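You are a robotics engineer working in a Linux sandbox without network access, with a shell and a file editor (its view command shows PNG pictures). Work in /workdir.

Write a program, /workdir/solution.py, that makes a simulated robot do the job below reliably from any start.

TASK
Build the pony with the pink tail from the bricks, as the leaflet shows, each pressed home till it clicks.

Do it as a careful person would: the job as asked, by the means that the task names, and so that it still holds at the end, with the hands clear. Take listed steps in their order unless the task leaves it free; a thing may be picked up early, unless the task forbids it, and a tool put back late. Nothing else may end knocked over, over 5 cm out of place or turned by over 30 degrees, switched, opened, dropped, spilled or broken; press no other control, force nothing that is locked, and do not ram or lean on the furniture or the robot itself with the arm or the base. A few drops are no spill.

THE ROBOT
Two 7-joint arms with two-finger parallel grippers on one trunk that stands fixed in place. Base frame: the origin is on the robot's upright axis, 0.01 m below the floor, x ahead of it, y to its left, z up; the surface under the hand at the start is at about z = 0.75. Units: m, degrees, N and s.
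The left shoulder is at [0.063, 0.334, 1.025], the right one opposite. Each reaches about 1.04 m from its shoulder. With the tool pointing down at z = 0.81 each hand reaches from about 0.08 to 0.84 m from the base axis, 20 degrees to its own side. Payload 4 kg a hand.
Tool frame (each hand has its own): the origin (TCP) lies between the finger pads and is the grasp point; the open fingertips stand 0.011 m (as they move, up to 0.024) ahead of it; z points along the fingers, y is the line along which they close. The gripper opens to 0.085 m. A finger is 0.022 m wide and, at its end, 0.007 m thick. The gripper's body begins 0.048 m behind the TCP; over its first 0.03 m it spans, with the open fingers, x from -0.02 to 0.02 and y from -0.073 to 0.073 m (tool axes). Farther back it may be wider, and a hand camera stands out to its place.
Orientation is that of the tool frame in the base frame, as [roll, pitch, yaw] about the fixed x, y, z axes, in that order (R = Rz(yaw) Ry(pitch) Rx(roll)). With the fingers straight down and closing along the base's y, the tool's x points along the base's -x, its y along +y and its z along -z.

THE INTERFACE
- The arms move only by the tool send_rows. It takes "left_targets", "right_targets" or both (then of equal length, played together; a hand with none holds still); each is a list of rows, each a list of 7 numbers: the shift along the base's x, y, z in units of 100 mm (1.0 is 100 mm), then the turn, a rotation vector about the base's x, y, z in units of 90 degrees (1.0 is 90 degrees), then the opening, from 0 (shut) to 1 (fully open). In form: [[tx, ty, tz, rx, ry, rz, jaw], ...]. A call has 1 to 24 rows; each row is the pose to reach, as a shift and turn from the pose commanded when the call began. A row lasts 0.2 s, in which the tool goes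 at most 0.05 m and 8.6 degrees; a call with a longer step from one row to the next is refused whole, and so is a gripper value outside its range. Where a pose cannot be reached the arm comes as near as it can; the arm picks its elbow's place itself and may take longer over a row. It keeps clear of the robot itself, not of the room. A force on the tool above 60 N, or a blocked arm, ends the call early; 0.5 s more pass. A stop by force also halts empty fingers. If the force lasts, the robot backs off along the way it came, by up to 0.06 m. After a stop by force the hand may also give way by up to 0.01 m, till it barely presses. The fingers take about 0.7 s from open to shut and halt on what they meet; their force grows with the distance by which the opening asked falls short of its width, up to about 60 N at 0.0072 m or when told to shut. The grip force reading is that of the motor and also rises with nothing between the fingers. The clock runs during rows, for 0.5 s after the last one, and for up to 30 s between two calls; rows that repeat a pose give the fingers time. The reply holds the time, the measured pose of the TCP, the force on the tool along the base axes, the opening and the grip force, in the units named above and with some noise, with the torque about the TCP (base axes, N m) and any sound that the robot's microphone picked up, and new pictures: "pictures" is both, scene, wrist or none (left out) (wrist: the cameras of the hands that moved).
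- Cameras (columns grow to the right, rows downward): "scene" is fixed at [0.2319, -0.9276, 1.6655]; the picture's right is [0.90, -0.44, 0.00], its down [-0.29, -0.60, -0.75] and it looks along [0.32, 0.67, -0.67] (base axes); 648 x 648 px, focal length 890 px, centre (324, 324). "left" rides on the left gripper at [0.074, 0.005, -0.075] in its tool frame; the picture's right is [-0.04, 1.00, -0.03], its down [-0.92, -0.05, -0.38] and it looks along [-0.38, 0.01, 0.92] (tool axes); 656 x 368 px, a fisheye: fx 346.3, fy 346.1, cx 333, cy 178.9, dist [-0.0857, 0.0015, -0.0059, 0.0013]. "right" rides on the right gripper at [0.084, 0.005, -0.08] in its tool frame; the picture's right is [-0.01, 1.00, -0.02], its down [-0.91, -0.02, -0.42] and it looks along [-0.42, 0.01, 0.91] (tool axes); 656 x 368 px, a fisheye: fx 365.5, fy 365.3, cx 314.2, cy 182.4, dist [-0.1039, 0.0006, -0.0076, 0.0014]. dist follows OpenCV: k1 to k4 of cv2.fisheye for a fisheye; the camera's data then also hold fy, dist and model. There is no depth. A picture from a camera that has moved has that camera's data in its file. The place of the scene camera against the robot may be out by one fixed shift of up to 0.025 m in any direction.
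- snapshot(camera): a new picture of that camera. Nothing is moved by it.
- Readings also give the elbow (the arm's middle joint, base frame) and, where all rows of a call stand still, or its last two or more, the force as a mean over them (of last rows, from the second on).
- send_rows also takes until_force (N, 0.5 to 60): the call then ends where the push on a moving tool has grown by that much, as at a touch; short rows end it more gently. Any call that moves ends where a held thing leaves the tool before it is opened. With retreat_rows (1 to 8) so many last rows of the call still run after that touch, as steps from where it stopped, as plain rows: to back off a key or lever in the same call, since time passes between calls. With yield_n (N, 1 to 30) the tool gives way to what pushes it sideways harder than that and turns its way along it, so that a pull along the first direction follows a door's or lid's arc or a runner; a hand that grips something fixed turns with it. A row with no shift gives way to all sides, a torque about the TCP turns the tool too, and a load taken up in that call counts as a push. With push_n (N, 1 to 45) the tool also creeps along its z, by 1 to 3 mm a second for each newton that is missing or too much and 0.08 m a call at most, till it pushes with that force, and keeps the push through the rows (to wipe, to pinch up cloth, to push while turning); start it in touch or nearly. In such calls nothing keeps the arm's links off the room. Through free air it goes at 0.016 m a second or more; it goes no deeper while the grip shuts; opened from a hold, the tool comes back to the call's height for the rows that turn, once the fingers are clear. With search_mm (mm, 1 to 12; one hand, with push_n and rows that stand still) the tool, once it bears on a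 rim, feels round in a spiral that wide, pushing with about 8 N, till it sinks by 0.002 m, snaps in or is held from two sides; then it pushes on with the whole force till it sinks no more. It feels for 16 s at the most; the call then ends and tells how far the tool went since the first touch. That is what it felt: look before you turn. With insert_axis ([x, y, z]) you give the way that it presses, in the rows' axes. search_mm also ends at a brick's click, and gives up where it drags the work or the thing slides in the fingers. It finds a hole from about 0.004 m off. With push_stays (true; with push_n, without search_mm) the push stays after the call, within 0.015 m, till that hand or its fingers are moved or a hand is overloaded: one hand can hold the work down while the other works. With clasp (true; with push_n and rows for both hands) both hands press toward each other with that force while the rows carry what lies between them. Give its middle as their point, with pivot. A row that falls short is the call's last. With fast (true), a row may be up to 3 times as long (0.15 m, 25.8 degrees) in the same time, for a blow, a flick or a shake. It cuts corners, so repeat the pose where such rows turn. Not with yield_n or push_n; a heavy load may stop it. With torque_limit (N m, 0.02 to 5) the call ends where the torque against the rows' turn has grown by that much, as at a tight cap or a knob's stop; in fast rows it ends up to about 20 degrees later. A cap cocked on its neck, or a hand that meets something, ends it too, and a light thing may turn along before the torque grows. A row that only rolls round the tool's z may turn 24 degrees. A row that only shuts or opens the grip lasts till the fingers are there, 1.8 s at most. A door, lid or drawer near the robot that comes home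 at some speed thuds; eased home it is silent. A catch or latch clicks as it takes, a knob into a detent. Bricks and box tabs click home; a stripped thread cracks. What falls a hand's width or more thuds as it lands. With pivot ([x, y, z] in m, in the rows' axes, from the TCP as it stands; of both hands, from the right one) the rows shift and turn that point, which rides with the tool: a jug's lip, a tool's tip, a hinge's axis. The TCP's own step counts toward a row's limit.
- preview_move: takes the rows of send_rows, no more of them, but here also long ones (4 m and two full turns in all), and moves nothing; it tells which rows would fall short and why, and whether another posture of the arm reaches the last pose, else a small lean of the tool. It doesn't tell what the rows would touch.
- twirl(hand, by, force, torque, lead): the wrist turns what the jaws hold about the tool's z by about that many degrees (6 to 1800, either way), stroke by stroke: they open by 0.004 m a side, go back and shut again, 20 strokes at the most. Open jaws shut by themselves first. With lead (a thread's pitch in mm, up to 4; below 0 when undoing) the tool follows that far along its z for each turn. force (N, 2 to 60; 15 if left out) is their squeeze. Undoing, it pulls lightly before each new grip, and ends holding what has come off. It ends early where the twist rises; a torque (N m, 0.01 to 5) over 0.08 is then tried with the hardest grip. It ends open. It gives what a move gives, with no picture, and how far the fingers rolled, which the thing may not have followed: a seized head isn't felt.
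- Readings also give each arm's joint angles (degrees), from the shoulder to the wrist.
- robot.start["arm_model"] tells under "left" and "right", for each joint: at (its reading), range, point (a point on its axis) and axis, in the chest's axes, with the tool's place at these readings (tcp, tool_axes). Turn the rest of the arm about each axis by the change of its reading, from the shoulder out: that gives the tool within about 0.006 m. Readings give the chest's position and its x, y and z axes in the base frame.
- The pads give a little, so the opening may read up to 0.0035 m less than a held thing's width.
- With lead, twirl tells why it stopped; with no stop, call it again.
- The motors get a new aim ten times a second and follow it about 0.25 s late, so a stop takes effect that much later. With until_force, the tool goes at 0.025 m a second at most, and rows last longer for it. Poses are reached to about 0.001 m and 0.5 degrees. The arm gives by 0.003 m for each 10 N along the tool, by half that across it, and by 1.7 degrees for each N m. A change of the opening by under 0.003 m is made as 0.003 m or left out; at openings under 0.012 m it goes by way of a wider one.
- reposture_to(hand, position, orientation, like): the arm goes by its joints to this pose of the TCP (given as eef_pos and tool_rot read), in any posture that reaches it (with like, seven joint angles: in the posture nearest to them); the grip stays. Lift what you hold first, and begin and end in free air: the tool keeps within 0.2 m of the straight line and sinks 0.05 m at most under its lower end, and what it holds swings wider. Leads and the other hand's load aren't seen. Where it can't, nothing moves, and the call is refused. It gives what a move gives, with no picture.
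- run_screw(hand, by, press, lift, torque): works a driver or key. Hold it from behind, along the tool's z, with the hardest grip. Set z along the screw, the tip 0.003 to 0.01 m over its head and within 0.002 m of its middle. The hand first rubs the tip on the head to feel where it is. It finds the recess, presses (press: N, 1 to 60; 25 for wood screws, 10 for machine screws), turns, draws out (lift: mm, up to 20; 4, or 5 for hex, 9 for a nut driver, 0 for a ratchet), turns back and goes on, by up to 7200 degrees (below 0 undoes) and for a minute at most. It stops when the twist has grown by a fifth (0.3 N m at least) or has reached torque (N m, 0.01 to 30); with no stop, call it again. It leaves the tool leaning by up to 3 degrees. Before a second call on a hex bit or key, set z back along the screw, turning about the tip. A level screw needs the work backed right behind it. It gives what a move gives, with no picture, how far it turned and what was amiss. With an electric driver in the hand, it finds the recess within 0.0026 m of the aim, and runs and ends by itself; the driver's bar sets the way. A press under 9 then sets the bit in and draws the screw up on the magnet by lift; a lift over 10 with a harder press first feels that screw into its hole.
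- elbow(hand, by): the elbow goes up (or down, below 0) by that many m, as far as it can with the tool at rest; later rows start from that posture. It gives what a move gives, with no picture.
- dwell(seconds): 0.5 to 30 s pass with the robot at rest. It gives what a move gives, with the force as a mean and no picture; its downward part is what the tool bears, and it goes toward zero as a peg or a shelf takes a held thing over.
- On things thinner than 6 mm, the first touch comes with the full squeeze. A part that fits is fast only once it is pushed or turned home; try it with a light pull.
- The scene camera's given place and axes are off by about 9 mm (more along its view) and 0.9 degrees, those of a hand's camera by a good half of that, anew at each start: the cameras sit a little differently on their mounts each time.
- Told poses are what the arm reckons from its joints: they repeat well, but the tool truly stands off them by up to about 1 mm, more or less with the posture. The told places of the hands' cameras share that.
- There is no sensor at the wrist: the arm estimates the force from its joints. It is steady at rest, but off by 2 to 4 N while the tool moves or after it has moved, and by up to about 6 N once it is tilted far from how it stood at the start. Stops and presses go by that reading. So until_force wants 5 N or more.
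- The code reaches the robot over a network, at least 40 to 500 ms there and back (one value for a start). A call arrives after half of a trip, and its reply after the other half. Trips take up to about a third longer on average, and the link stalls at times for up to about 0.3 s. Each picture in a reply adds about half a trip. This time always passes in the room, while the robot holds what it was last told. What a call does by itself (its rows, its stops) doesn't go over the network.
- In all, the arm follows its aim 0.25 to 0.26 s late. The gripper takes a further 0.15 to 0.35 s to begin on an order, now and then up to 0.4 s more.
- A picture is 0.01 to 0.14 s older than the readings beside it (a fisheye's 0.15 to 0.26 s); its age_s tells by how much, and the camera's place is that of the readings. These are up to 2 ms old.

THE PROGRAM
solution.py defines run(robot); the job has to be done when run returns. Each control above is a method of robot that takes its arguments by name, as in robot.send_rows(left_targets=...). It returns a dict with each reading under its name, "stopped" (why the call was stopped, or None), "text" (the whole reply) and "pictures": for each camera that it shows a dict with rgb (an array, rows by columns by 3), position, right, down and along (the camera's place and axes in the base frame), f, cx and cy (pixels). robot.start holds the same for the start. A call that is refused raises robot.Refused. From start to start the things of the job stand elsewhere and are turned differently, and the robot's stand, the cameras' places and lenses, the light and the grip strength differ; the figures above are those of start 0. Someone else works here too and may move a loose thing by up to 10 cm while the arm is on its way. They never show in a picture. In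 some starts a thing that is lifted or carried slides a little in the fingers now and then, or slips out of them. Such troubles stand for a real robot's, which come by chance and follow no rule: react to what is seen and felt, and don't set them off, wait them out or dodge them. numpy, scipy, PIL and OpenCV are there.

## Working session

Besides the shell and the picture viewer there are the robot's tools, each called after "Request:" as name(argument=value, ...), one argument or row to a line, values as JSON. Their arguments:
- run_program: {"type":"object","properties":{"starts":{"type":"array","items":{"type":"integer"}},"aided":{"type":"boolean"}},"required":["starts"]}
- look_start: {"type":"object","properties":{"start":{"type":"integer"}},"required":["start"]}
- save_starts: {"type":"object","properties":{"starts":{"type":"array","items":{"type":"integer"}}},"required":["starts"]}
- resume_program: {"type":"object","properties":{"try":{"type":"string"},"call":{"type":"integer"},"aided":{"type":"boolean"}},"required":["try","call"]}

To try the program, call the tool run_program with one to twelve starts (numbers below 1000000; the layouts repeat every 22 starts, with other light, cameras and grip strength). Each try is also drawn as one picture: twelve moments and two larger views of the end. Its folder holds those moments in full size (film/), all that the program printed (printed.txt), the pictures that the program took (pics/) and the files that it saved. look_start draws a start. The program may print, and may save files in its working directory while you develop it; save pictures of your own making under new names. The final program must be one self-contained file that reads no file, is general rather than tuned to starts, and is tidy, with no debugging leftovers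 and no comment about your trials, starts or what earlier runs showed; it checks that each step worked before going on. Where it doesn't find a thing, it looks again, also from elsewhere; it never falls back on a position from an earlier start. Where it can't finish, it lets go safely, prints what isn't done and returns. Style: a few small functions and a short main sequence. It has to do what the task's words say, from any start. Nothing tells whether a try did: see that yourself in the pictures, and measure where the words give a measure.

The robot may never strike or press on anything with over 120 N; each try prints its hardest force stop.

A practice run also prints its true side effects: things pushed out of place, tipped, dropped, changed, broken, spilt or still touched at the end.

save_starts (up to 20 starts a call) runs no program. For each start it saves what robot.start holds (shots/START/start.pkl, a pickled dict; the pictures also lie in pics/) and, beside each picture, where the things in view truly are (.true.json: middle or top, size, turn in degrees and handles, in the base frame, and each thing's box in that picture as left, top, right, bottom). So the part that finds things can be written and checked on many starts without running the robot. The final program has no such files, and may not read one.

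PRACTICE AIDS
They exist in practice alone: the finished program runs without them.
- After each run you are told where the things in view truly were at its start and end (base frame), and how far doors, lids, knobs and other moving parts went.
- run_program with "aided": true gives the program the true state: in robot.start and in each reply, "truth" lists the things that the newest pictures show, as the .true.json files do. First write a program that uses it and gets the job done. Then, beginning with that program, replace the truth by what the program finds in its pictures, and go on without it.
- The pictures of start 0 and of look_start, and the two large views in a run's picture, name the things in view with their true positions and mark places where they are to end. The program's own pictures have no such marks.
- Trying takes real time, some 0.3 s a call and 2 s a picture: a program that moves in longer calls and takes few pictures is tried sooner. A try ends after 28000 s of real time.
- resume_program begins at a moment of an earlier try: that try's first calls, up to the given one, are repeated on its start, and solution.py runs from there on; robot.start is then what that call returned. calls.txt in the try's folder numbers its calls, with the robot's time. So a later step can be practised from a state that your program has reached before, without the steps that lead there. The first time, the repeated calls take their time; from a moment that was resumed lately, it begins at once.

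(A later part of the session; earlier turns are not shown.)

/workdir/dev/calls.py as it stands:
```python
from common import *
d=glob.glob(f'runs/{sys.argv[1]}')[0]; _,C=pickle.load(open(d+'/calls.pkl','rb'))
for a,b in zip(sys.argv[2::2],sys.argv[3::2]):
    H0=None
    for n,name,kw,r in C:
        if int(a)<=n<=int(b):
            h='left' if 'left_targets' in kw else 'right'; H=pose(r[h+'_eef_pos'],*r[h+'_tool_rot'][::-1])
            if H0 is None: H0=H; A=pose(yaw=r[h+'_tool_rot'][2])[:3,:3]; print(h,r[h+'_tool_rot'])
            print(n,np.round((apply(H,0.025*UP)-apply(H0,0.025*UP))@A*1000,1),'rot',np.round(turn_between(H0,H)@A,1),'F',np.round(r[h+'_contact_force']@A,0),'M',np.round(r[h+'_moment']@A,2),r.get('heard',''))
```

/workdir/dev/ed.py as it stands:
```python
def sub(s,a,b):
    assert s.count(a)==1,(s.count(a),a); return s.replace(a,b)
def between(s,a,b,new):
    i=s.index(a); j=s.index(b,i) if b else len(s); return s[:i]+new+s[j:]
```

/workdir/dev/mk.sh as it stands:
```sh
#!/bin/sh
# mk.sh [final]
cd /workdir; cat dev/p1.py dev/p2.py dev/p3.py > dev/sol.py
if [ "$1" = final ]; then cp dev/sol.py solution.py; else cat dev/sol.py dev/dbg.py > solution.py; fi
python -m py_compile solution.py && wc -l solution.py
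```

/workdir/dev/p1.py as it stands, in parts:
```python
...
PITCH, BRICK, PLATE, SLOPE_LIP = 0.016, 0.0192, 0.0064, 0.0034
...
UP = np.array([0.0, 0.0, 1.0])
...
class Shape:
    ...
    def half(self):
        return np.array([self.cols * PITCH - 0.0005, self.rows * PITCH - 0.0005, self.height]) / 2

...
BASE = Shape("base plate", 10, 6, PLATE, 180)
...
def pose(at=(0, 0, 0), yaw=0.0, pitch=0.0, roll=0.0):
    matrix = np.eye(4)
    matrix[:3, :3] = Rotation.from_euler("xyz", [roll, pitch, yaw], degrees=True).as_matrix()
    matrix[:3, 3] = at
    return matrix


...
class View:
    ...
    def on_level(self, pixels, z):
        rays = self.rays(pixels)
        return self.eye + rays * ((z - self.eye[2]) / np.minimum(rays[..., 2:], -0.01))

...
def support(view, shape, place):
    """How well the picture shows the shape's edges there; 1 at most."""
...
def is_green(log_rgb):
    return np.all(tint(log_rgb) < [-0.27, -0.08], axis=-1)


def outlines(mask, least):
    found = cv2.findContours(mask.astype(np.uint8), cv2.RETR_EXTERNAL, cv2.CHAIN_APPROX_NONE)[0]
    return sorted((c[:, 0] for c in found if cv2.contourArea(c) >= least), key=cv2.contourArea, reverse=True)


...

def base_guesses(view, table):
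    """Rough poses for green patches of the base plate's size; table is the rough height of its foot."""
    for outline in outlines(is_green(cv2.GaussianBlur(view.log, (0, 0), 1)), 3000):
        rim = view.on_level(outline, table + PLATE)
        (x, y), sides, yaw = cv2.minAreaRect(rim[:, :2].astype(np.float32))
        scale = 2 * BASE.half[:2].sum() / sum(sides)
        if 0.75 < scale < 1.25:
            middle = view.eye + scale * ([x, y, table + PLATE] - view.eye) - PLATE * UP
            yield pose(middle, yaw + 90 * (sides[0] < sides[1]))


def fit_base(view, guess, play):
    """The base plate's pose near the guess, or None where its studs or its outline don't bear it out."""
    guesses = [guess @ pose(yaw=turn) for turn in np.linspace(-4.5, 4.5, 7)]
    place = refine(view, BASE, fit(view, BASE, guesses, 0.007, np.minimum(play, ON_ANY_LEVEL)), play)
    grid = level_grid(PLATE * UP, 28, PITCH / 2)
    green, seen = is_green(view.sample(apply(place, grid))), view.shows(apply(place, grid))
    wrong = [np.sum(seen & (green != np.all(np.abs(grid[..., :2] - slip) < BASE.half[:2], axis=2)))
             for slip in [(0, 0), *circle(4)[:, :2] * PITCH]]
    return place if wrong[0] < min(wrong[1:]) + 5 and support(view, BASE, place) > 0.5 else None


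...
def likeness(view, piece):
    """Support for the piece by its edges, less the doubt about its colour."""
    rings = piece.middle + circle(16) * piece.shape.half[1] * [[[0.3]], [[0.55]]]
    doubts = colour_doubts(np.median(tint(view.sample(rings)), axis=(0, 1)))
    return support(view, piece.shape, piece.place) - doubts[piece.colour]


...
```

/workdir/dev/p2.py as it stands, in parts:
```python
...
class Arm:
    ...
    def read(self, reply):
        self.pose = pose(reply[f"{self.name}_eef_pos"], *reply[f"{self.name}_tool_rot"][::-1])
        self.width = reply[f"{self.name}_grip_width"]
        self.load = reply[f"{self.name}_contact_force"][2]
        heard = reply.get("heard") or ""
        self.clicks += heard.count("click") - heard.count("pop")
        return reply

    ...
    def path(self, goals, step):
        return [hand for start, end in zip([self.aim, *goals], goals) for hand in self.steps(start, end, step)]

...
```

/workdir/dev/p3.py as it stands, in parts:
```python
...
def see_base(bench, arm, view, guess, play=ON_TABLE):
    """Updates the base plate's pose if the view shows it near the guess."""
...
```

```bash
cd /workdir && cat dev/p2.py
```

```text
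# ---------------------------------------------------------------- the hands

FULL_OPENING = 0.085
REACH = 0.725  # from shoulder to wrist, with the elbow still a little bent
HAND_LENGTH, PAD = 0.309, 0.011  # wrist to TCP, and half a finger's width
LEANS = (-10, 0, 10, 18, 26, 34, 42, 50, 58)
EASY_POSTURE = [-15, 10, 0, 110, 0, 38, 0]


class Trouble(Exception):
    """A step didn't work out."""


def tool(at, heading, tilt):
    """The hand pointing down, then tilted to point toward the heading, with its camera on top."""
    return pose(at, heading, -tilt, 180)


def fingertip(opening):
    return np.sqrt(0.0571 ** 2 - (opening / 2 - 0.0049) ** 2) - 0.0328


@lru_cache(maxsize=None)
def hand_boxes(opening):
    """Lower and upper corners of boxes round the hand's +y half, the finger's parts first."""
    inner, tip = opening / 2 + 0.002, fingertip(opening)
    return np.array([
        [(-PAD, inner, tip - 0.018), (PAD, inner + 0.009, tip)],
        [(-0.013, inner, tip - 0.036), (0.013, inner + 0.02, tip - 0.018)],
        [(-0.021, inner, -0.048), (0.021, inner + 0.034, tip - 0.036)],
        [(-0.021, 0, -0.078), (0.021, 0.068, -0.03)],
        [(-0.04, 0, -0.11), (0.04, 0.068, -0.075)],
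        [(-0.065, 0, -0.125), (0.04, 0.027, -0.083)],
        [(0.04, 0, -0.125), (0.106, 0.02, -0.075)],
        [(0.04, 0, -0.178), (0.087, 0.048, -0.135)],
        [(-0.046, 0, -0.36), (0.046, 0.046, -0.11)]])


def room(hand, opening, points):
    """The least distance between the hand and the points."""
    local = apply(inv(hand), points)
    local[:, 1] = np.abs(local[:, 1])
    local = local[np.all((local > [-0.1, -1, -0.4]) & (local < [0.14, 0.11, 0.06]), axis=1), None]
    low, high = np.moveaxis(hand_boxes(opening), 1, 0)
    return norm(np.maximum(np.maximum(low - local, local - high), 0), axis=2).min(initial=0.035)


class Arm:
    def __init__(self, robot, name):
        self.robot, self.name = robot, name
        self.side = 1 if name == "left" else -1
        self.shoulder = np.array([0.063, 0.334 * self.side, 1.025])
        self.home = tool([0.5, 0.45 * self.side, 1.0], 0, 22)
        self.mount = np.eye(4)
        self.opening = FULL_OPENING
        self.held = None  # the piece in the fingers, with its pose in the tool frame
        self.clicks = 0  # less the pops of pieces that came off again
        self.snags = []  # poses that it failed to get to
        self.read(robot.start)
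        self.aim = self.pose

    def read(self, reply):
        self.pose = pose(reply[f"{self.name}_eef_pos"], *reply[f"{self.name}_tool_rot"][::-1])
        self.width = reply[f"{self.name}_grip_width"]
        self.load = reply[f"{self.name}_contact_force"][2]
        heard = reply.get("heard") or ""
        self.clicks += heard.count("click") - heard.count("pop")
        return reply

    def heading(self, hand):
        """Where the hand is turned to, within the range that the wrist can wind through."""
        return wrap(np.degrees(np.arctan2(hand[0, 1], -hand[1, 1])) + 45 * self.side) - 45 * self.side

    def to_wrist(self, hand):
        return apply(hand, -HAND_LENGTH * UP) - self.shoulder

    def strain(self, hand):
        """A cost for bringing the hand there; infinite out of the arm's reach."""
        wrist = self.to_wrist(hand)
        twist = self.side * (self.heading(hand) - np.degrees(np.arctan2(wrist[1], wrist[0])))
        bent_back = hand[:2, 2] @ unit(wrist[:2]) < 1.6 * norm(wrist) - 1.45
        if not 0.3 < norm(wrist) < REACH or not -150 < twist < 115 or bent_back or self.side * hand[1, 3] < -0.3:
            return np.inf
        snags = sum(distance(hand, snag) < 0.02 and norm(turn_between(hand, snag)) < 20 for snag in self.snags)
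        return (max(0, norm(wrist) - 0.64) / 0.04) ** 2 + (twist / 100) ** 4 + 2 * snags

    def within_reach(self, hand):
        wrist = self.to_wrist(hand)
        return shifted(hand, unit(wrist * [1, 1, 0]) * min(0, REACH - 0.015 - norm(wrist)))

    def steps(self, start, end, step):
        shift, spin = (end - start)[:3, 3], self.heading(end) - self.heading(start)
        lean = turn_between(start, pose(yaw=-spin) @ end)
        count = int(max(norm(shift) / step, np.hypot(norm(lean), spin) / 7.5)) + 1
        return [pose(start[:3, 3] + shift * part, spin * part) @ small_move([0, 0, 0, *np.radians(lean) * part])
                @ shifted(start, -start[:3, 3]) for part in np.arange(1, count + 1) / count]

    def path(self, goals, step):
        return [hand for start, end in zip([self.aim, *goals], goals) for hand in self.steps(start, end, step)]

    def send(self, hands, **options):
        rows = [[*(hand - self.aim)[:3, 3] * 10, *turn_between(self.aim, hand) / 90, self.opening / FULL_OPENING]
                for hand in hands]
        reply = self.read(self.robot.send_rows(**{f"{self.name}_targets": np.array(rows).tolist()}, **options))
        self.aim = self.pose if reply["stopped"] else hands[-1]
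        return reply

    def move(self, *goals, step=0.035, **options):
        """Goes straight from goal to goal, and checks that the hand and what it holds have arrived."""
        path = self.path(goals, step)
        for first in range(0, len(path), 22):
            stopped = self.send(path[first:first + 22], **options)["stopped"]
            if stopped and "left the tool" in stopped and not self.held:
                return self.move(*goals, step=step, **options)
            if stopped:
                break
        if self.held and self.width < 0.004:
            lost, self.held = self.held, None
            raise Trouble(f"the {lost} slipped out of the fingers")
        if distance(self.pose, goals[-1]) > 0.005 or norm(turn_between(self.pose, goals[-1])) > 3:
            self.snags.append(goals[-1])
            raise Trouble(f"the {self.name} hand didn't get to its goal")

    def set_opening(self, opening):
        self.opening = opening
        self.send([self.aim] * 3)

    def press(self, force, probe=np.inf):
        """Bears down till a click or that force, then eases off; returns how far the hand sank.

        What hasn't given at all under the probe force is pressed no harder. The arm gives mostly at its
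        shoulder, so the aim swings about the shoulder to keep the hand level.
        """
        start, top, sunk = self.aim, self.pose[2, 3], 0
        out = (start[:3, 3] - self.shoulder) * [1, 1, 0]
        swing = pose(self.shoulder) @ small_move([0, 0, 0, *np.cross(UP, out) * 0.004 / (out @ out)]) @ pose(-self.shoulder)
        for _ in range(12):
            if self.clicks > 0 or self.load > (force if sunk > 0.00015 else min(force, probe)) or sunk > 0.006:
                break
            level = small_move([0, 0, 0, *np.radians(turn_between(self.pose, start)) @ self.aim[:3, :3] / 2])
            if self.send([swing @ self.aim @ level] * 2)["stopped"]:
                return sunk
            sunk = max(sunk, top - self.pose[2, 3])
        self.send(self.path([shifted(start, (self.pose - start)[:3, 3])], 0.004))
        return sunk

    def go_home(self):
        """Swings the arm, in free air, into its easy posture, if need be by way of a straight wrist."""
        angles = Rotation.from_matrix(self.home[:3, :3]).as_euler("xyz", degrees=True)
        for tilt in (45, 65, 22):
            try:
                self.read(self.robot.reposture_to(hand=self.name, position=self.home[:3, 3].tolist(),
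                                                  orientation=angles.tolist(), like=EASY_POSTURE))
                self.aim = self.home if distance(self.pose, self.home) < 0.003 else self.pose
                return
            except self.robot.Refused:
                self.move(tool(self.home[:3, 3] + [0.05, 0, 0.1], 0, tilt))

    def look(self):
        return View(self.send([self.aim] * 2, pictures="wrist")["pictures"][self.name], self.mount)

    def aimed_at(self, point, heading, tilt, away):
        """The hand's pose from which its camera has the point straight ahead, that far away."""
        return tool(point, heading, tilt) @ pose([0.38 * away - 0.08, 0, 0.078 - 0.925 * away])

    def bodies(self):
        """Sets of points for the fingers' parts and for what they hold."""
        parts = [lattice(*box, 1) * [1, sign, 1] for box in hand_boxes(self.width)[:3] for sign in (1, -1)]
        return [apply(self.pose, points) for points in parts + ([self.held.points] if self.held else [])]


# ---------------------------------------------------------------- choosing grips

@dataclass
class Hold:
    """An arm's grip on a piece that stands at some place."""
    cost: float
    arm: Arm
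    place: np.ndarray
    grip: np.ndarray  # the tool's pose in the piece's frame
    width: float
    back: np.ndarray  # the way by which the hand comes and goes

    @property
    def hand(self):
        return self.place @ self.grip

    @property
    def hover(self):
        return shifted(self.hand, self.back)


def upright_grip(shape, turn, lean):
    """The grip and its width, with the pads low on the piece but clear of studs below, and bearing on its middle."""
    width = 2 * shape.half[1 if turn % 180 == 0 else 0]
    clear, top = (0.0065 if shape.height == BRICK else 0.0008), shape.height
    if shape is SLOPE and turn % 180:
        clear, top = -0.0008, SLOPE_LIP
    pad = apply(tool([0, 0, 0], 0, lean), lattice([-PAD, 0, -0.03], [PAD, 0, 0], 0.001))
    rise = clear - pad[:, 2].min()
    ahead = -pad[pad[:, 2] + rise < top, 0].mean()
    return pose(yaw=turn) @ tool([ahead, 0, rise], 0, lean) @ pose(-fingertip(width) * UP), width


@lru_cache(maxsize=None)
def grips(shape, firm=False):
    """Kind, tool pose and width of the grips on a shape; grips of one kind differ only by the shape's symmetry."""
    turns = range(0, 360, 15 if shape is PEG else 180 if shape is BEAM or (shape is SLOPE and firm) else 90)
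    return [((turn % (shape.period or 1), lean), *upright_grip(shape, turn, lean)) for turn in turns for lean in LEANS]


def touches(shape):
    """Like grips, for the shut fingers' lower edge on top of the piece."""
    top = np.mean(shape.studs, axis=0) * 0.75 + STUD_HEIGHT * UP if shape.studs else 0
    return [((turn, lean), tool(top + shape.height * UP, turn, lean) @ pose([PAD * np.sign(lean), 0, -fingertip(0)]), 0)
            for turn in range(0, 360, 90) for lean in LEANS]


def holds(arms, piece, choices, obstacles, spare=0.014, from_above=False):
    """The cheapest hold on the piece for each arm and kind of grip, with room to open the fingers by spare."""
    best = {}
    obstacles = obstacles[norm(obstacles - piece.middle, axis=1) < 0.35]
    for arm, (kind, grip, width) in product(arms, choices):
        hand = piece.place @ grip
        back = 0.035 * UP if from_above else -0.065 * hand[:3, 2]
        way = [hand] + [shifted(hand, 0.01 * UP + part * back) for part in (0, 0.5, 1)]
        cost = max(map(arm.strain, way)) + ((np.degrees(np.arctan2(hand[2, 0], -hand[2, 2])) - 20) / 22) ** 2
        if cost < np.inf:
            least = min(room(spot, width + spare, obstacles) for spot in way)
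            cost += 0.01 / (least + 0.0001) + 5 * (piece.shape is SLOPE and kind[0] % 180 != 0)
            if least > 0.001 and ((arm, kind) not in best or cost < best[arm, kind].cost):
                best[arm, kind] = Hold(cost, arm, piece.place, grip, width, 0.01 * UP + back)
    return best


def cheapest_move(starts, ends):
    """Cost, first hold and last hold of the best move that keeps one grip throughout."""
    moves = [(starts[key].cost + ends[key].cost, starts[key], ends[key]) for key in starts if key in ends]
    return min(moves, key=lambda move: move[0], default=(np.inf, None, None))
```

```bash
cd /workdir && cat dev/p3.py
```

```text
# ---------------------------------------------------------------- what is where

class Bench:
    """The arms, and what they have seen of the table."""

    def __init__(self, robot):
        self.arms = [Arm(robot, "left"), Arm(robot, "right")]
        self.base = pose([0.68, 0, 0.745], -90)  # a first guess, till it is seen
        self.built = []  # poses in the base plate's frame
        self.loose = []
        self.vacated = []
        self.scenery = np.empty((0, 3))

    @property
    def table(self):
        return self.base[2, 3]

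    def model(self):
        return [Piece("green", BASE, self.base)] + [piece.at(self.base @ piece.place) for piece in self.built]

    def obstacles(self, without=None):
        return np.vstack([self.scenery] + [piece.points for piece in self.model() + self.loose if piece is not without])

    def missing(self):
        kinds = list(KIT)
        for piece in self.built + self.loose + [arm.held for arm in self.arms if arm.held]:
            kinds.remove(piece.kind)
        return kinds


def travel(bench, arm, goal):
    """Sends the other arm home, then takes this hand to the goal by a short way that leaves room."""
    for other in bench.arms:
        if other is not arm and distance(other.pose, other.home) > 0.02 and goal is not arm.home:
            travel(bench, other, other.home)
            other.go_home()
    obstacles = bench.obstacles()

    def cost(way):
        path = arm.path(way, 0.02)
        gaps = np.array([room(hand, max(arm.opening, arm.width), obstacles) for hand in path])
        if arm.held:
            gaps = np.minimum(gaps, [arm.held.at(hand @ arm.held.place).gap(obstacles).min() for hand in path])
        return len(path) + np.sum((np.maximum(0.03 - gaps, 0) / 0.008) ** 4)

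    def raised(hand, level, farthest):
        return arm.within_reach(shifted(hand, [min(0, farthest - hand[0, 3]), 0, max(0, level - hand[2, 3])]))

    arm.move(*min(([raised(arm.aim, bench.table + height, farthest), raised(goal, bench.table + height, farthest), goal]
                   for height in (0.11, 0.17, 0.23, 0.28) for farthest in (1.0, 0.7)), key=cost))


def view_from(bench, arm, goal):
    travel(bench, arm, arm.within_reach(goal))
    return arm.look()


def see_base(bench, arm, view, guess, play=ON_TABLE):
    """Updates the base plate's pose if the view shows it near the guess."""
    view.hide(arm.bodies() + [apply(guess, piece.points) for piece in bench.built])
    place = fit_base(view, guess, play)
    view.hide([])
    if place is not None:
        bench.base = pose([*place[:2, 3], bench.table if play is ON_TABLE else place[2, 3]], yaw_of(place))
    return place


def spot_base(bench, arm, view, play):
    """Like see_base, wherever the view has the base plate."""
    for guess in base_guesses(view, bench.table):
        yaw = yaw_of(bench.base) + wrap(yaw_of(guess) - yaw_of(bench.base), 180)
        middle = view.on_level(view.project(guess[:3, 3]), bench.table) if play is ON_TABLE else guess[:3, 3]
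        place = see_base(bench, arm, view, pose(middle, yaw), play)
        if place is not None:
            return place
    return None


def find_base(bench, arm, play=ON_TABLE):
    for ahead, aside in [(-0.06, 0), (0, 0.1), (0, -0.1), (-0.14, 0.08), (-0.14, -0.08), (0.03, 0)]:
        view = view_from(bench, arm, tool(bench.base[:3, 3] + [ahead, aside, 0.24], 0, 24))
        if spot_base(bench, arm, view, play) is not None:
            return
    raise Trouble("the base plate wasn't found")


def calibrate(bench, arm):
    """Finds how the hand's camera truly sits, by looking at the base plate from several sides."""
    sightings = []
    find_base(bench, arm, ANYHOW)
    for heading, tilt, away in 3 * [(-90, 40, 0.19), (-45, 55, 0.21), (-35, 15, 0.17), (0, 30, 0.24), (20, 50, 0.2)]:
        view = view_from(bench, arm, arm.aimed_at(bench.base[:3, 3], heading * arm.side, tilt, away))
        place = spot_base(bench, arm, view, ANYHOW)
        if place is None:
            find_base(bench, arm, ANYHOW)
            continue
        sightings.append((view.told, place))
        if len(sightings) >= 5:
            mount, base, misfit = solve_mount(sightings[-5:])
            if misfit < 0.002:
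                arm.mount, bench.base = mount, base
                return base[2, 3]
    raise Trouble(f"the {arm.name} camera's pictures of the base plate don't agree")


def still_there(piece, views):
    return max((likeness(view, piece.at(refine(view, piece.shape, piece.place)))
                for view in views if shows_whole(view, piece)), default=1) > 0.45


def survey(bench, around=None):
    """Looks for the missing pieces all over the table, or just round a point; returns the views."""
    spots = [(x, y) for y in (0.3, 0.1, -0.1, -0.3) for x in (0.52, 0.64, 0.76)[::1 if y in (0.3, -0.1) else -1]]
    if around is not None:
        spots = [(np.clip(around[0] - 0.04, 0.52, 0.76) + x, around[1] + y)
                 for x, y in [(-0.05, 0.06), (0.02, 0.06), (0.02, -0.06), (-0.05, -0.06)]]
    views = []
    for x, y in spots:
        arm = bench.arms[int((y if around is None else around[1]) < 0)]
        views.append(view_from(bench, arm, tool([x, y, bench.table + 0.21], 0, 24 if x < 0.75 else 32)))
    bench.loose = [piece for piece in bench.loose if still_there(piece, views)]
    bench.loose += find_pieces(views, bench.missing(), bench.table, bench.loose + bench.model())
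    return views


def read_leaflet(bench):
    """Notes where the leaflet stands, and returns the colours that it gives for PEG_PLACES."""
    arm, found = bench.arms[1], []
    for ahead, aside in [(-0.02, -0.12), (-0.08, -0.22), (-0.02, 0), (-0.12, -0.05), (0.02, -0.25)]:
        view = view_from(bench, arm, tool(bench.base[:3, 3] + [ahead, aside, 0.21], 0, 55))
        found += panels(view, bench.table)
        if found:
            break
    else:
        raise Trouble("the leaflet's picture from above wasn't found")
    bench.scenery = leaflet_points(found[0][1])
    for heading in (-8, 8):
        found += panels(view_from(bench, arm, arm.aimed_at(found[0][1].mean(axis=0), heading, 58, 0.24)), bench.table)
    bench.scenery = leaflet_points(max(found, key=lambda panel: panel[0])[1])
    return peg_colours(found)


def get_ready(bench):
    """Finds the base plate, the leaflet and the pieces; returns the steps as pieces on the base plate."""
    for arm in bench.arms:
        arm.go_home()
    bench.base[2, 3] = np.mean([calibrate(bench, arm) for arm in bench.arms])
    parts = PONY + [(colour, PEG, *place) for colour, place in zip(read_leaflet(bench), PEG_PLACES)]
    survey(bench)
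    edge = min(piece.middle[1] for piece in bench.loose + bench.model()) - 0.085
    other_things = lattice([0.5, edge - 0.1, bench.table + 0.04], [1.0, edge, bench.table + 0.12], 0.03)
    bench.scenery = np.vstack([bench.scenery, other_things])
    return [Piece(colour, shape, pose([(col - 4.5) * PITCH, (row - 2.5) * PITCH, (level + 1) * PLATE]))
            for colour, shape, col, row, level in parts]


# ---------------------------------------------------------------- handling a piece

def free_spots(bench, without=None):
    """Roomy places on the table among those where the pieces lay."""
    points = bench.obstacles(without)[:, :2]
    spots = bench.vacated + ([without.middle] if without else [])
    spots = spots + [(a + b) / 2 for a, b in combinations(spots + [piece.middle for piece in bench.loose], 2)]
    chosen = []
    for spot in sorted(spots, key=lambda spot: abs(spot[0] - 0.6) + 0.3 * abs(spot[1])):
        if norm(points - spot[:2], axis=1).min() > 0.055 and all(norm((spot - other)[:2]) > 0.1 for other in chosen):
            chosen.append(np.array([*spot[:2], bench.table]))
    return chosen[:4]


def seat_holds(bench, step):
    seat = step.at(bench.base @ step.place)
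    return holds(bench.arms, seat, grips(step.shape, True), bench.obstacles(), 0.008, bool(neighbours(bench, step)))


def plan(bench, step, seats):
    """Which piece to take, its hold, the hold to carry it to, and whether that is the step's seat already."""
    choices = grips(step.shape)
    starts = {piece: holds(bench.arms, piece, choices, bench.obstacles(piece))
              for piece in bench.loose if piece.kind == step.kind}
    if not starts:
        raise LookupError(f"no {step} was found")
    options = [(*cheapest_move(starts[piece], seats), piece, True) for piece in starts]
    if min(option[0] for option in options) > 12:
        for piece in starts:
            for spot, yaw in product(free_spots(bench, piece), range(0, piece.shape.period or 1, 30)):
                stops = holds(bench.arms, piece.at(pose(spot, yaw)), choices, bench.obstacles(piece))
                cost, first, last = cheapest_move(starts[piece], stops)
                options.append((cost + cheapest_move(stops, seats)[0] + 3, first, last, piece, False))
    cost, first, last, piece, final = min(options, key=lambda option: option[0])
    if cost == np.inf:
        raise Trouble(f"no grip brings the {step} to its seat")
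    return piece, first, last, final


def withdraw(hold):
    arm = hold.arm
    arm.move(shifted(arm.aim, 0.01 * UP), shifted(arm.aim, hold.back), step=0.01)


def pick_up(bench, piece, hold):
    arm = hold.arm
    arm.opening = hold.width + 0.014
    travel(bench, arm, hold.hover)
    view = arm.look()
    guesses = [pose(piece.middle, turn) @ shifted(piece.place, -piece.middle) for turn in (0, -7, 7)]
    piece.place = fit(view, piece.shape, guesses, 0.008)
    bench.loose.remove(piece)
    if likeness(view, piece) < 0.5:
        raise Trouble(f"the {piece} is no longer where it was")
    hand = piece.place @ hold.grip
    arm.move(shifted(hand, 0.6 * hold.back))
    arm.move(hand, step=0.005, until_force=12)
    arm.set_opening(0)
    if abs(arm.width - hold.width) > 0.003:
        arm.set_opening(hold.width + 0.014)
        raise Trouble(f"the fingers missed the {piece}")
    arm.held = piece.at(inv(hold.grip))
    bench.vacated.append(piece.middle)
    withdraw(hold)


def see_held(arm, view):
    """Updates the held piece's pose in the fingers."""
    shape, fits = arm.held.shape, []
    for pitch in (0,) if shape is PEG else (0, -10, 10, -20, 20):
        guess = arm.pose @ pose(arm.held.middle, pitch=pitch) @ shifted(arm.held.place, -arm.held.middle)
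        play = (0.01, 0.003, 0.001, 0.003, 0.01, 0.1 if shape is ROUND else 0.01)
        place = refine(view, shape, search(view, shape, [guess], 0.008)[0], play, arm.heading(arm.pose))
        fits.append((support(view, shape, place) - 0.05 * (pitch != 0), place))
    score, place = max(fits, key=lambda fit: fit[0])
    if score > 0.3:
        arm.held = arm.held.at(inv(arm.pose) @ place)
    return score > 0.3


def let_go(hold, spare):
    hold.arm.held = None
    hold.arm.set_opening(hold.arm.width + spare)
    withdraw(hold)


def put_down(bench, hold):
    arm = hold.arm
    travel(bench, arm, hold.hover)
    see_held(arm, arm.look())
    arm.send(arm.path([hold.place @ inv(arm.held.place)], 0.005)[-22:], until_force=10)
    bench.loose.append(arm.held.at(hold.place))
    let_go(hold, 0.014)


def put_finger_on(bench, piece):
    """Sets the shut fingertips on top of a piece of the model."""
    obstacles = bench.obstacles()
    options = holds(bench.arms, piece, touches(piece.shape), obstacles[piece.gap(obstacles) > 0.005], 0)
    if not options:
        raise Trouble(f"no finger gets at the {piece}")
    hold = min(options.values(), key=lambda option: option.cost)
    hold.arm.opening, hold.arm.clicks = 0, 0
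    travel(bench, hold.arm, hold.hover)
    before = bench.base
    if see_base(bench, hold.arm, hold.arm.look(), before) is None:
        raise Trouble("the base plate is no longer where it was")
    hold.arm.move(bench.base @ inv(before) @ hold.hand, step=0.005, until_force=10)
    return hold


def draw_base_near(bench):
    """Draws the base plate toward the robot by its near studs, so that the head's far side turns to the right arm."""
    along = np.clip(round((yaw_of(bench.base) + 115) / 6), -4, 4) * PITCH
    hold = put_finger_on(bench, Piece("green", FLAT, bench.base @ pose([along, -2 * PITCH, 0])))
    pull = -0.03 * bench.base[:3, 1]
    hold.arm.send(hold.arm.path([shifted(hold.arm.aim, part * pull - 0.006 * UP) for part in (0, 1)], 0.003))
    withdraw(hold)
    bench.base = shifted(bench.base, pull / 2)
    find_base(bench, hold.arm)


def neighbours(bench, step):
    """The built pieces that the step's piece has to slide down along, from tail to head."""
    beside = [piece for piece in bench.built if piece.gap(step.middle) < step.shape.half[0] + 0.002
              and piece.place[2, 3] + piece.shape.height > step.place[2, 3] + 0.001]
    return sorted(beside, key=lambda piece: piece.middle[0])


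def seated_hand(bench, arm, step):
    """Looks at the held piece and the base plate; returns the hand's pose with the piece home."""
    view = arm.look()
    if not see_held(arm, view):
        raise Trouble(f"the {step} sits badly in the fingers")
    if see_base(bench, arm, view, bench.base) is None:
        raise Trouble("the base plate is no longer where it was")
    seat, now = bench.base @ step.place, arm.pose @ arm.held.place
    turn = yaw_of(now) - yaw_of(seat)
    return seat @ pose(yaw=turn - wrap(turn, step.shape.period or 1e-6)) @ inv(arm.held.place)


def press_home(bench, step, hold):
    """Lowers the piece clear of its neighbours and presses; if it only stands on the studs, tries a little aside."""
    arm, beside = hold.arm, neighbours(bench, step)
    aside = 0.002 * bench.base[:3, :3] @ unit((step.middle - beside[-1].middle) * [1, 1, 0]) if beside else 0
    low = (0.017 if len(beside) > 1 else 0.0075) * UP
    force = {PEG: 14, BEAM: 33}.get(step.shape, 26)
    travel(bench, arm, hold.hover)
    hand = seated_hand(bench, arm, step)
    way = shifted(hand, aside + hold.back)
    for count in range(18):
        arm.move(way, shifted(hand, aside + low + 0.001 * UP), step=0.005, until_force=10)
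        nudge = pose(yaw=45 + 137.5 * count)[:3, 0] * 0.0006 * np.sqrt(count)
        hand, arm.clicks = shifted(seated_hand(bench, arm, step), nudge - 0.15 * aside), 0
        arm.send(arm.path([shifted(hand, low - 0.001 * UP), shifted(hand, 0.001 * UP)], 0.002))
        sunk = arm.press(force, force / 2)
        if arm.clicks > 0 or (sunk > 0.0005 and step.shape is not PEG):
            bench.built.append(step)
            let_go(hold, 0.009)
            return arm.clicks > 0
        if sunk > 0.002:
            break
        way = shifted(arm.aim, 0.004 * UP)
    raise Trouble(f"the {step} doesn't go onto its studs")


def press_with_finger(bench, step):
    """For a piece that slid in the fingers before it clicked."""
    for _ in range(2):
        hold = put_finger_on(bench, step.at(bench.base @ step.place))
        arm = hold.arm
        proud = (arm.pose - hold.hand)[2, 3] - arm.press(42)
        withdraw(hold)
        if arm.clicks > 0:
            return
    if abs(proud) > 0.0025:
        bench.built.remove(step)
        if proud > 0:
            bench.loose.append(step.at(shifted(bench.base @ step.place, proud * UP)))
        raise Trouble(f"the {step} isn't on its studs")
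    print(f"The {step} is down, but no click was heard.")


def advance(bench, step):
    """Does the next thing that brings the step's piece toward its seat."""
    seats = seat_holds(bench, step)
    if all(hold.cost > 9 for hold in seats.values()) and bench.base[0, 3] > 0.6:
        return draw_base_near(bench)
    piece, first, last, final = plan(bench, step, seats)
    pick_up(bench, piece, first)
    if not final:
        put_down(bench, last)
    elif not press_home(bench, step, last):
        press_with_finger(bench, step)


def back_off(bench):
    """Draws the working hand back and sets down what it holds; returns where its fingertips were."""
    arm = max(bench.arms, key=lambda arm: distance(arm.pose, arm.home))
    spot = apply(arm.pose, 0.03 * UP)
    if not arm.held and arm.width > 0.004:
        arm.set_opening(max(arm.opening, min(arm.width + 0.009, FULL_OPENING)))
    arm.send(arm.path([arm.within_reach(shifted(arm.aim, 0.03 * UP - 0.02 * arm.aim[:3, 2]))], 0.01))
    find_base(bench, arm)
    if arm.held:
        grip = [(0, inv(arm.held.place), arm.width)]
        options = [hold for at, yaw in product(free_spots(bench), range(0, 360, 30))
                   for hold in holds([arm], arm.held.at(pose(at, yaw)), grip, bench.obstacles()).values()]
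        put_down(bench, min(options, key=lambda hold: hold.cost))
    return spot


def recover(bench):
    survey(bench, back_off(bench))
    if bench.missing():
        survey(bench)


def add(bench, step):
    upset = step.kind in bench.missing()
    for _ in range(14):
        try:
            if upset:
                recover(bench)
            advance(bench, step)
            upset = False
        except Trouble as trouble:
            print(f"Trying again: {trouble}.")
            upset = True
        if step in bench.built:
            return
    raise Trouble(f"the {step} couldn't be put on")


def run(robot):
    bench = Bench(robot)
    try:
        for step in get_ready(bench):
            add(bench, step)
    except Trouble as trouble:
        print(f"The pony isn't finished: {trouble}.")
        return
    for arm in bench.arms:
        travel(bench, arm, arm.home)
```

```bash
cd /workdir && cat dev/dbg.py && cat dev/common.py && cat dev/mkexp.py && cat dev/e2.py dev/e3.py && cat dev/ed.py && cat dev/summ.py && ls runs && df -h . | tail -1
```

```text
# ---------------------------------------------------------------- DEV ONLY
import pickle, traceback, time
LOG = open('log.txt', 'w'); PICS = []; CALLS = []; LAST = {}
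def log(*a): print(*a, file=LOG, flush=True)
def mm(v, n=1): return np.round(np.array(v) * 1000, n).tolist()
def eul(m): return np.round(Rotation.from_matrix(m[:3, :3]).as_euler('xyz', degrees=True), 1).tolist()
class Spy:
    def __init__(s, r): s.r = r; s.start = r.start; s.Refused = r.Refused; s.n = 0
    def __getattr__(s, name):
        def call(**kw):
            r = getattr(s.r, name)(**kw); s.n += 1; LAST['n'] = s.n
            h = kw.get('hand') or ('left' if 'left_targets' in kw else 'right')
            if h + '_eef_pos' not in r: return r
            o = {k: v for k, v in kw.items() if k in ('until_force', 'push_n', 'pictures')}
            log(f"   #{s.n} t{r['clock']} {name[:4]} {h[0]} {o} p{mm(r[h+'_eef_pos'])} F{r[h+'_contact_force']} w{r[h+'_grip_width']} j{[round(j) for j in r[h+'_joint angles']]} ez{r[h+'_elbow'][2]:.2f}", 'HEARD ' + r['heard'] if r.get('heard') else '', 'STOP ' + r['stopped'][:110] if r['stopped'] else {k: str(v)[:130] for k, v in r.items() if not k.startswith(('left', 'right', 'chest', 'stop')) and k not in ('text', 'pictures', 'truth', 'clock', 'heard')} or '')
            CALLS.append((s.n, name, kw, {k: v for k, v in r.items() if k not in ('pictures', 'text', 'truth')}))
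            for p in (r.get('pictures') or {}).values():
                PICS.append(dict({k: v for k, v in p.items() if k != 'rgb'}, n=s.n, hand=h, tcp=pose(r[h+'_eef_pos'], *r[h+'_tool_rot'][::-1]), width=r[h+'_grip_width'], truth=r.get('truth')))
            return r
        return call
def spy(name, before=None, after=None):
    f = globals()[name]
    def g(*a, **k):
        c = before(*a, **k) if before else None
        r = f(*a, **k)
        if after: after(r, c, *a, **k)
        return r
    globals()[name] = g
def note(*a): PICS[-1].setdefault('fits', []).append(a)
def hs(h): return f"{h.arm.name} az{h.arm.heading(h.hand):.0f} tilt{-eul(h.hand)[1]:.0f} reach{norm(h.arm.to_wrist(h.hand)):.3f} cost{h.cost:.1f} at{mm(h.place[:3,3],0)}"
spy('plan', after=lambda r, c, b, s, *a: log('PLAN', len(b.built), s, '|', hs(r[1]), '->', hs(r[2]), 'final' if r[3] else 'REGRASP'))
spy('solve_mount', after=lambda r, c, s: log('MOUNT', mm(r[0][:3, 3]), mm(r[1][:3, 3]), round(yaw_of(r[1]), 1), mm(r[2])))
spy('peg_colours', after=lambda r, c, f: log('PEGS', ''.join(c[0] for c in r), len(f)))
spy('survey', lambda *a, **k: time.time(), lambda r, c, b, *a, **k: log('SURVEY', a, k, round(time.time() - c), 's missing', [(c, s.name) for c, s in b.missing()]))
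def _held(r, c, arm, view, *a):
    w = arm.held.at(arm.pose @ arm.held.place); note(w.shape.name, w.place, view.pose)
    log('  held', mm(arm.held.place[:3, 3]), 'change', mm((arm.held.place - c)[:3, 3]), np.round(turn_between(c, arm.held.place), 1), 'like %.2f' % likeness(view, w))
spy('see_held', lambda arm, *a: arm.held.place, _held)
def _base(r, c, view, guess, play):
    note(BASE.name, guess if r is None else r, view.pose)
    log('  base', 'NONE sup %.2f' % support(view, BASE, refine(view, BASE, guess)) if r is None else f"{mm(r[:3, 3])} {yaw_of(r):.2f} change {mm((r - guess)[:3, 3])} sup {support(view, BASE, r):.2f}", 'seen %.2f' % view.shows(apply(guess, body_points(BASE))).mean())
spy('fit_base', after=_base)
spy('seated_hand', after=lambda r, c, *a: log('  seat', *mm(r[:3, 3])))
spy('put_finger_on', after=lambda r, c, b, p: log('FINGER', p, hs(r)))
_press = Arm.press
def press(s, *f):
    log('  press'); r = _press(s, *f); log('  pressed'); return r
Arm.press = press
_look = Arm.look
def look(s):
    v = _look(s); PICS[-1]['mount'] = s.mount; return v
Arm.look = look
_init = Trouble.__init__
Trouble.__init__ = lambda s, *a: (log('TROUBLE', *a), _init(s, *a))[1]
_run = run
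def run(robot):
    t = time.time()
    try: _run(Spy(robot))
    except BaseException: log('CRASH', traceback.format_exc())
    log('END', round(time.time() - t), 's', len(PICS), 'pics')
    pickle.dump((robot.start.get('arm_model'), CALLS), open('calls.pkl', 'wb'))
    pickle.dump(PICS, open('meta.pkl', 'wb'))
import sys,pickle,time; sys.path.insert(0,'/workdir/dev')
from sol import *
from mont import mont
CAL=pickle.load(open('/workdir/data/cal.pkl','rb'))
STARTS=(0,2,5,7,8,10,12,13,15,18,19,33)
def kind(t):
    n=t['name']; c=n.split()[0]
    sh=BASE if 'base' in n else ROUND if 'round' in n else BEAM if 'six' in n else HEAD if 'three' in n else SLOPE if 'slope' in n else FLAT if 'plate' in n else TILE if 'tile' in n else SQUARE
    return c,sh
def tpose(t): return pose([*t['centre'][:2],t['foot_top_z'][0]],t['yaw']+180*('slope' in t['name']))
def draw(im,v,sh,pl,col=(255,0,0),k=1,org=(0,0)):
    pts=visible_edges(sh,pl,v.eye)
    for q in (v.project(pts[0][~pts[4]])-org+0.5)*k-0.5:
        x,y=int(round(q[0])),int(round(q[1]))
        if 0<=x<im.shape[1] and 0<=y<im.shape[0]: im[y:y+1+(k>2),x:x+1+(k>2)]=col
def crop(v,sh,pl,r=60,k=3,extra=(),plain=False):
    c=v.project(apply(pl,sh.half[2]*UP)).astype(int); im=cv2.copyMakeBorder(v.rgb,300,300,300,300,0)
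    c=np.clip(c,-100,[756,468])
    im=cv2.resize(im[c[1]-r+300:c[1]+r+300,c[0]-r+300:c[0]+r+300],None,fx=k,fy=k,interpolation=cv2.INTER_CUBIC)
    if not plain: draw(im,v,sh,pl,(255,0,0),k,c-r)
    for s,p,col in extra: draw(im,v,s,p,col,k,c-r)
    return im
import glob,json,os
def load(run):
    """pics of a spied run, with rgb"""
    d=glob.glob(f'/workdir/runs/{run}')[0]; M=pickle.load(open(d+'/meta.pkl','rb'))
    fs=sorted((f for f in glob.glob(d+'/pics/*.png') if not os.path.basename(f).startswith('000')),key=lambda f:int(os.path.basename(f).split('_')[0]))
    fs=fs[len(fs)-len(M):]
    for p,f in zip(M,fs): p['rgb']=cv2.imread(f)[...,::-1].copy()
    return M
SH={s.name:s for s in (BASE,SQUARE,HEAD,BEAM,ROUND,SLOPE,FLAT,TILE,PEG)}
def mounts(M):
    out={}
    for p in M:
        if p.get('mount') is not None: out[p['hand']]=p['mount']
    return out
# mkexp.py RUN CALL NBUILT expfile : solution.py = dev build + state at that call + experiment
from common import *
run,n,k,ef=sys.argv[1],int(sys.argv[2]),int(sys.argv[3]),sys.argv[4]
d=glob.glob(f'runs/{run}')[0]; M=[p for p in pickle.load(open(d+'/meta.pkl','rb')) if p['n']<=n]
base=[f[1] for p in M for f in p.get('fits',[]) if f[0]=='base plate'][-1]
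held=[inv(p['tcp'])@f[1] for p in M for f in p.get('fits',[]) if f[0]!='base plate'][-1:]
pegs=[l.split()[1] for l in open(d+'/log.txt') if l.startswith('PEGS')][0]
s=open('dev/sol.py').read()+f'''
MOUNTS={ {h:m.tolist() for h,m in mounts(M).items()} }
BASE0=pose({base[:3,3].tolist()},{yaw_of(base)})
HELD0=np.array({[h.tolist() for h in held]})
NAMES=dict(r='red',y='yellow',b='blue')
STEPS=[Piece(c,s,pose([(col-4.5)*PITCH,(row-2.5)*PITCH,(lv+1)*PLATE])) for c,s,col,row,lv in PONY+[(NAMES[c],PEG,*p) for c,p in zip("{pegs}",PEG_PLACES)]]
def restore(robot):
    b=Bench(robot); b.base=BASE0; b.built=STEPS[:{k}]
    for a in b.arms: a.mount=np.array(MOUNTS[a.name])
    return b
'''+open(ef).read()+open('dev/dbg.py').read()
open('solution.py','w').write(s)
def run(robot):
    b=restore(robot); survey(b); rng=np.random.default_rng(int(b.base[0,3]*1e5))
    todo=sorted(b.loose,key=lambda p:p.middle[1])
    for p in todo:
        H=holds(b.arms,p,grips(p.shape,True),b.obstacles(p))
        if not H or p.middle[0]>0.82: continue
        h=min(H.values(),key=lambda h:h.cost); arm=h.arm
        try:
            pick_up(b,p,h)
            at=p.middle+[0.04*(p.middle[0]<0.56),0,rng.uniform(0.09,0.14)]
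            arm.move(arm.within_reach(tool(at,arm.heading(arm.aim),np.degrees(np.arccos(-arm.aim[2,2]))+rng.uniform(20,40))@pose(roll=rng.uniform(-20,20))))
            arm.held=None; arm.set_opening(0.06)
        except Trouble as t: print(t); arm.held=None
    b.scenery=lattice([0.4,-0.5,b.table],[0.9,0.5,b.table+0.03],0.03)
    survey(b)
    for y in (0.25,0.1,-0.1,-0.25): survey(b,np.array([0.68,y,b.table]))
def find_pieces(*a): return []
def run(robot):
    b=restore(robot); b.arms[0].go_home()
    b.scenery=lattice([0.4,-0.5,b.table],[0.9,0.5,b.table+0.03],0.03)
    survey(b)
    for y in (-0.3,-0.12,0.12,0.28): survey(b,np.array([0.68,y,b.table]))
def sub(s,a,b):
    assert s.count(a)==1,(s.count(a),a); return s.replace(a,b)
def between(s,a,b,new):
    i=s.index(a); j=s.index(b,i) if b else len(s); return s[:i]+new+s[j:]
# summ.py RUNGLOB : one line per run: per step pecks/click force/finger/troubles
import sys,re,glob
for f in sorted(glob.glob(f'/workdir/runs/{sys.argv[1]}/log.txt')):
    o=f.split('/')[-2]+':'; n=0; pr=False; last=None
    for l in open(f):
        if l.startswith('PLAN'):
            k=l.split()[1]; o+=(f' {k}' if k!=last else '+')+('R' if 'REGRASP' in l else ':'); last=k
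        elif l.startswith('PEGS'): o+=' '+l.split()[1]
        elif l.startswith(('TROUBLE','CRASH')): o+=f' <#{n} '+' '.join(l.split()[2:])[:44]+'>'
        elif l.startswith('FINGER'): o+='D' if 'green' in l else 'F'
        elif l.startswith('END'): o+=' '+l.strip()
        elif l.strip()=='press': o+='.'
        elif l.startswith('  held'):
            m=re.search(r'change (\[.*?\]) \[(.*?)\] like (\S+)',l); c=eval(m[1]); r=[float(x) for x in m[2].split()]
            if max(map(abs,c))>1.5 or max(map(abs,r[:2]))>2: o+=f'(#{n} slide {c} {r} {m[3]})'
        elif l.startswith('   #'):
            n=int(l.split()[0][1:]); F=eval(re.search(r' F(\[.*?\])',l)[1]); h=re.search(r'HEARD ([a-z, ]*)',l)
            if h: o+=f"{F[2]:.0f}"+h[1].strip().replace('click','*')
    print(o)
003_start4
004_start4
005_start4
006_start4
007_start0
007_start10
007_start12
007_start13
007_start15
007_start18
007_start19
007_start2
007_start33
007_start5
007_start7
007_start8
008_start33
009_start0
009_start2
010_start0
010_start2
011_start0
011_start10
011_start2
012_start0
013_start0
014_start0
015_start0
016_start1
016_start12
016_start13
016_start3
016_start5
016_start6
016_start8
016_start9
017_start3
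018_start13
019_start13
/dev/vda        252G  2.9G   79G   4% /
```

View /workdir/start0/pics/000_scene.png

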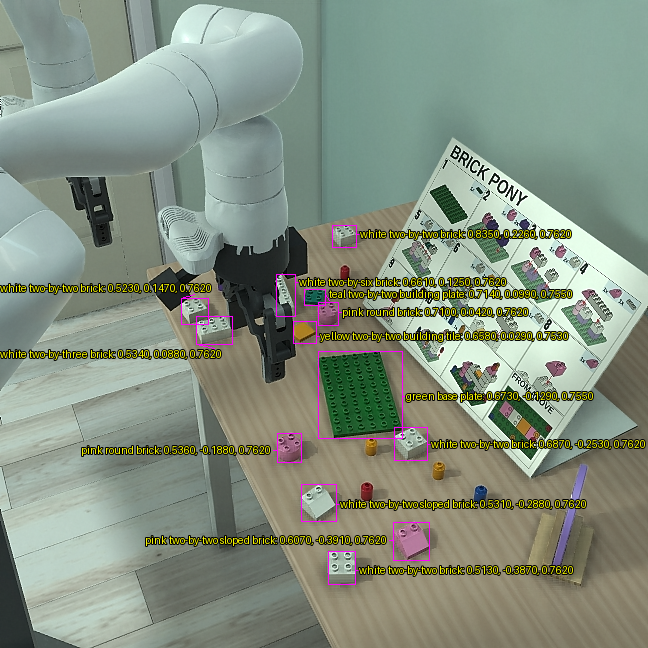

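```bash
cd /workdir && cat > /tmp/e.py <<'EOF'
import sys; sys.path.insert(0,'/workdir/dev')
from ed import *
s=open('dev/p1.py').read()
s=sub(s,'support(view, BASE, place) > 0.5 else','support(view, BASE, place) > 0.35 else')
s=between(s,'def base_guesses','def fit_base','''def base_guesses(view, table):
    """Rough poses for green patches, or pairs of them, of the base plate's size; table is its foot's rough height."""
    patches = outlines(is_green(cv2.GaussianBlur(view.log, (0, 0), 1)), 1500)[:3]
    for outline in patches + [np.vstack(pair) for pair in combinations(patches, 2)]:
        rim = view.on_level(outline, table + PLATE)
        (x, y), sides, yaw = cv2.minAreaRect(rim[:, :2].astype(np.float32))
        scale = 2 * BASE.half[:2].sum() / sum(sides)
        if 0.75 < scale < 1.25:
            middle = view.eye + scale * ([x, y, table + PLATE] - view.eye) - PLATE * UP
            yield pose(middle, yaw + 90 * (sides[0] < sides[1]))


''')
open('dev/p1.py','w').write(s)
s=open('dev/p3.py').read()
s=sub(s,'    if likeness(view, piece) < 0.5:\n','    if support(view, piece.shape, piece.place) < 0.45:\n')
s=sub(s,'''        if place is not None:
            return place
    return None
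''','''        if place is not None:
            return place
    return see_base(bench, arm, view, bench.base) if bench.built else None
''')
open('dev/p3.py','w').write(s)
EOF
python /tmp/e.py && dev/mk.sh && grep -n -B12 -A3 "slipped" runs/016_start8/log.txt | cut -c1-220 | head -40; python dev/calls.py 016_start8 408 409 2>&1 | cut -c1-400 | head
```

```text
1271 solution.py
562-   #400 t768.0 send r {} p[642.9, -80.6, 896.3] F[-0.6, -0.7, 1.4] w0.0317 j[-2, 54, -38, 62, 14, 65, 66] ez1.28  
563-  pressed
564-   #401 t770.0 send r {} p[642.6, -80.8, 895.7] F[-0.1, -1.2, -1.2] w0.041 j[-2, 54, -38, 62, 14, 65, 66] ez1.28  
565-   #402 t772.4 send r {} p[643.6, -101.1, 968.6] F[0.2, -0.1, -1.7] w0.041 j[-3, 50, -39, 56, 12, 75, 67] ez1.30  
566-PLAN 15 blue 1x1 round brick | right az74 tilt18 reach0.635 cost0.3 at[606.0, 131.0, 743.0] -> right az18 tilt18 reach0.571 cost1.0 at[651.0, -84.0, 884.0] final
567-   #403 t775.6 send r {} p[598.8, 107.2, 846.9] F[-0.7, -0.7, -0.5] w0.0299 j[22, 56, -27, 62, 14, 51, 32] ez1.26  
568-   #404 t776.6 send r {'pictures': 'wrist'} p[599.0, 107.1, 847.4] F[-0.7, -0.6, -0.7] w0.0299 j[22, 56, -27, 62, 14, 51, 32] ez1.26  
569-   #405 t777.6 send r {} p[602.2, 114.0, 818.3] F[0.0, -0.9, -1.3] w0.0299 j[21, 60, -29, 59, 15, 52, 40] ez1.24  
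570-   #406 t780.0 send r {'until_force': 12} p[605.7, 125.3, 775.3] F[-0.1, -1.0, 0.1] w0.0299 j[23, 65, -28, 58, 16, 49, 40] ez1.21  
571-   #407 t781.7 send r {} p[605.8, 125.2, 775.3] F[-0.2, -1.1, 0.0] w0.0155 j[23, 65, -28, 58, 16, 49, 40] ez1.21  
572-   #408 t784.1 send r {} p[599.9, 106.2, 846.8] F[-0.1, -0.3, -1.2] w0.0155 j[20, 58, -31, 59, 16, 55, 39] ez1.25  
573-   #409 t785.7 send r {} p[610.5, 33.5, 901.8] F[-1.1, -0.9, -0.3] w0.0 j[17, 46, -24, 71, 12, 49, 20] ez1.32 HEARD thud STOP stopped in row 5 (right hand): the held thing left the tool; the commanded pose is now the
574:TROUBLE the blue 1x1 round brick slipped out of the fingers
575-   #410 t787.3 send r {} p[607.3, 28.3, 950.8] F[-1.7, -0.4, -0.9] w0.0 j[16, 43, -25, 68, 11, 56, 21] ez1.34  
576-   #411 t789.9 send r {} p[580.7, -28.1, 983.2] F[-0.5, -1.3, 0.8] w0.0 j[40, 30, 4, 84, 17, 48, -46] ez1.39  
577-   #412 t790.9 send r {'pictures': 'wrist'} p[580.9, -28.1, 983.2] F[-0.6, -1.4, 0.7] w0.0 j[40, 30, 4, 84, 17, 48, -46] ez1.39  
right [-179.8, -18.0, 81.9]
408 [0. 0. 0.] rot [0. 0. 0.] F [-0.  0. -1.] M [ 0.03 -0.06 -0.07] 
409 [-71.1 -24.   55. ] rot [ -0.2  -0.2 -23.7] F [-1.  1. -0.] M [-0.09 -0.27 -0.29] thud
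```

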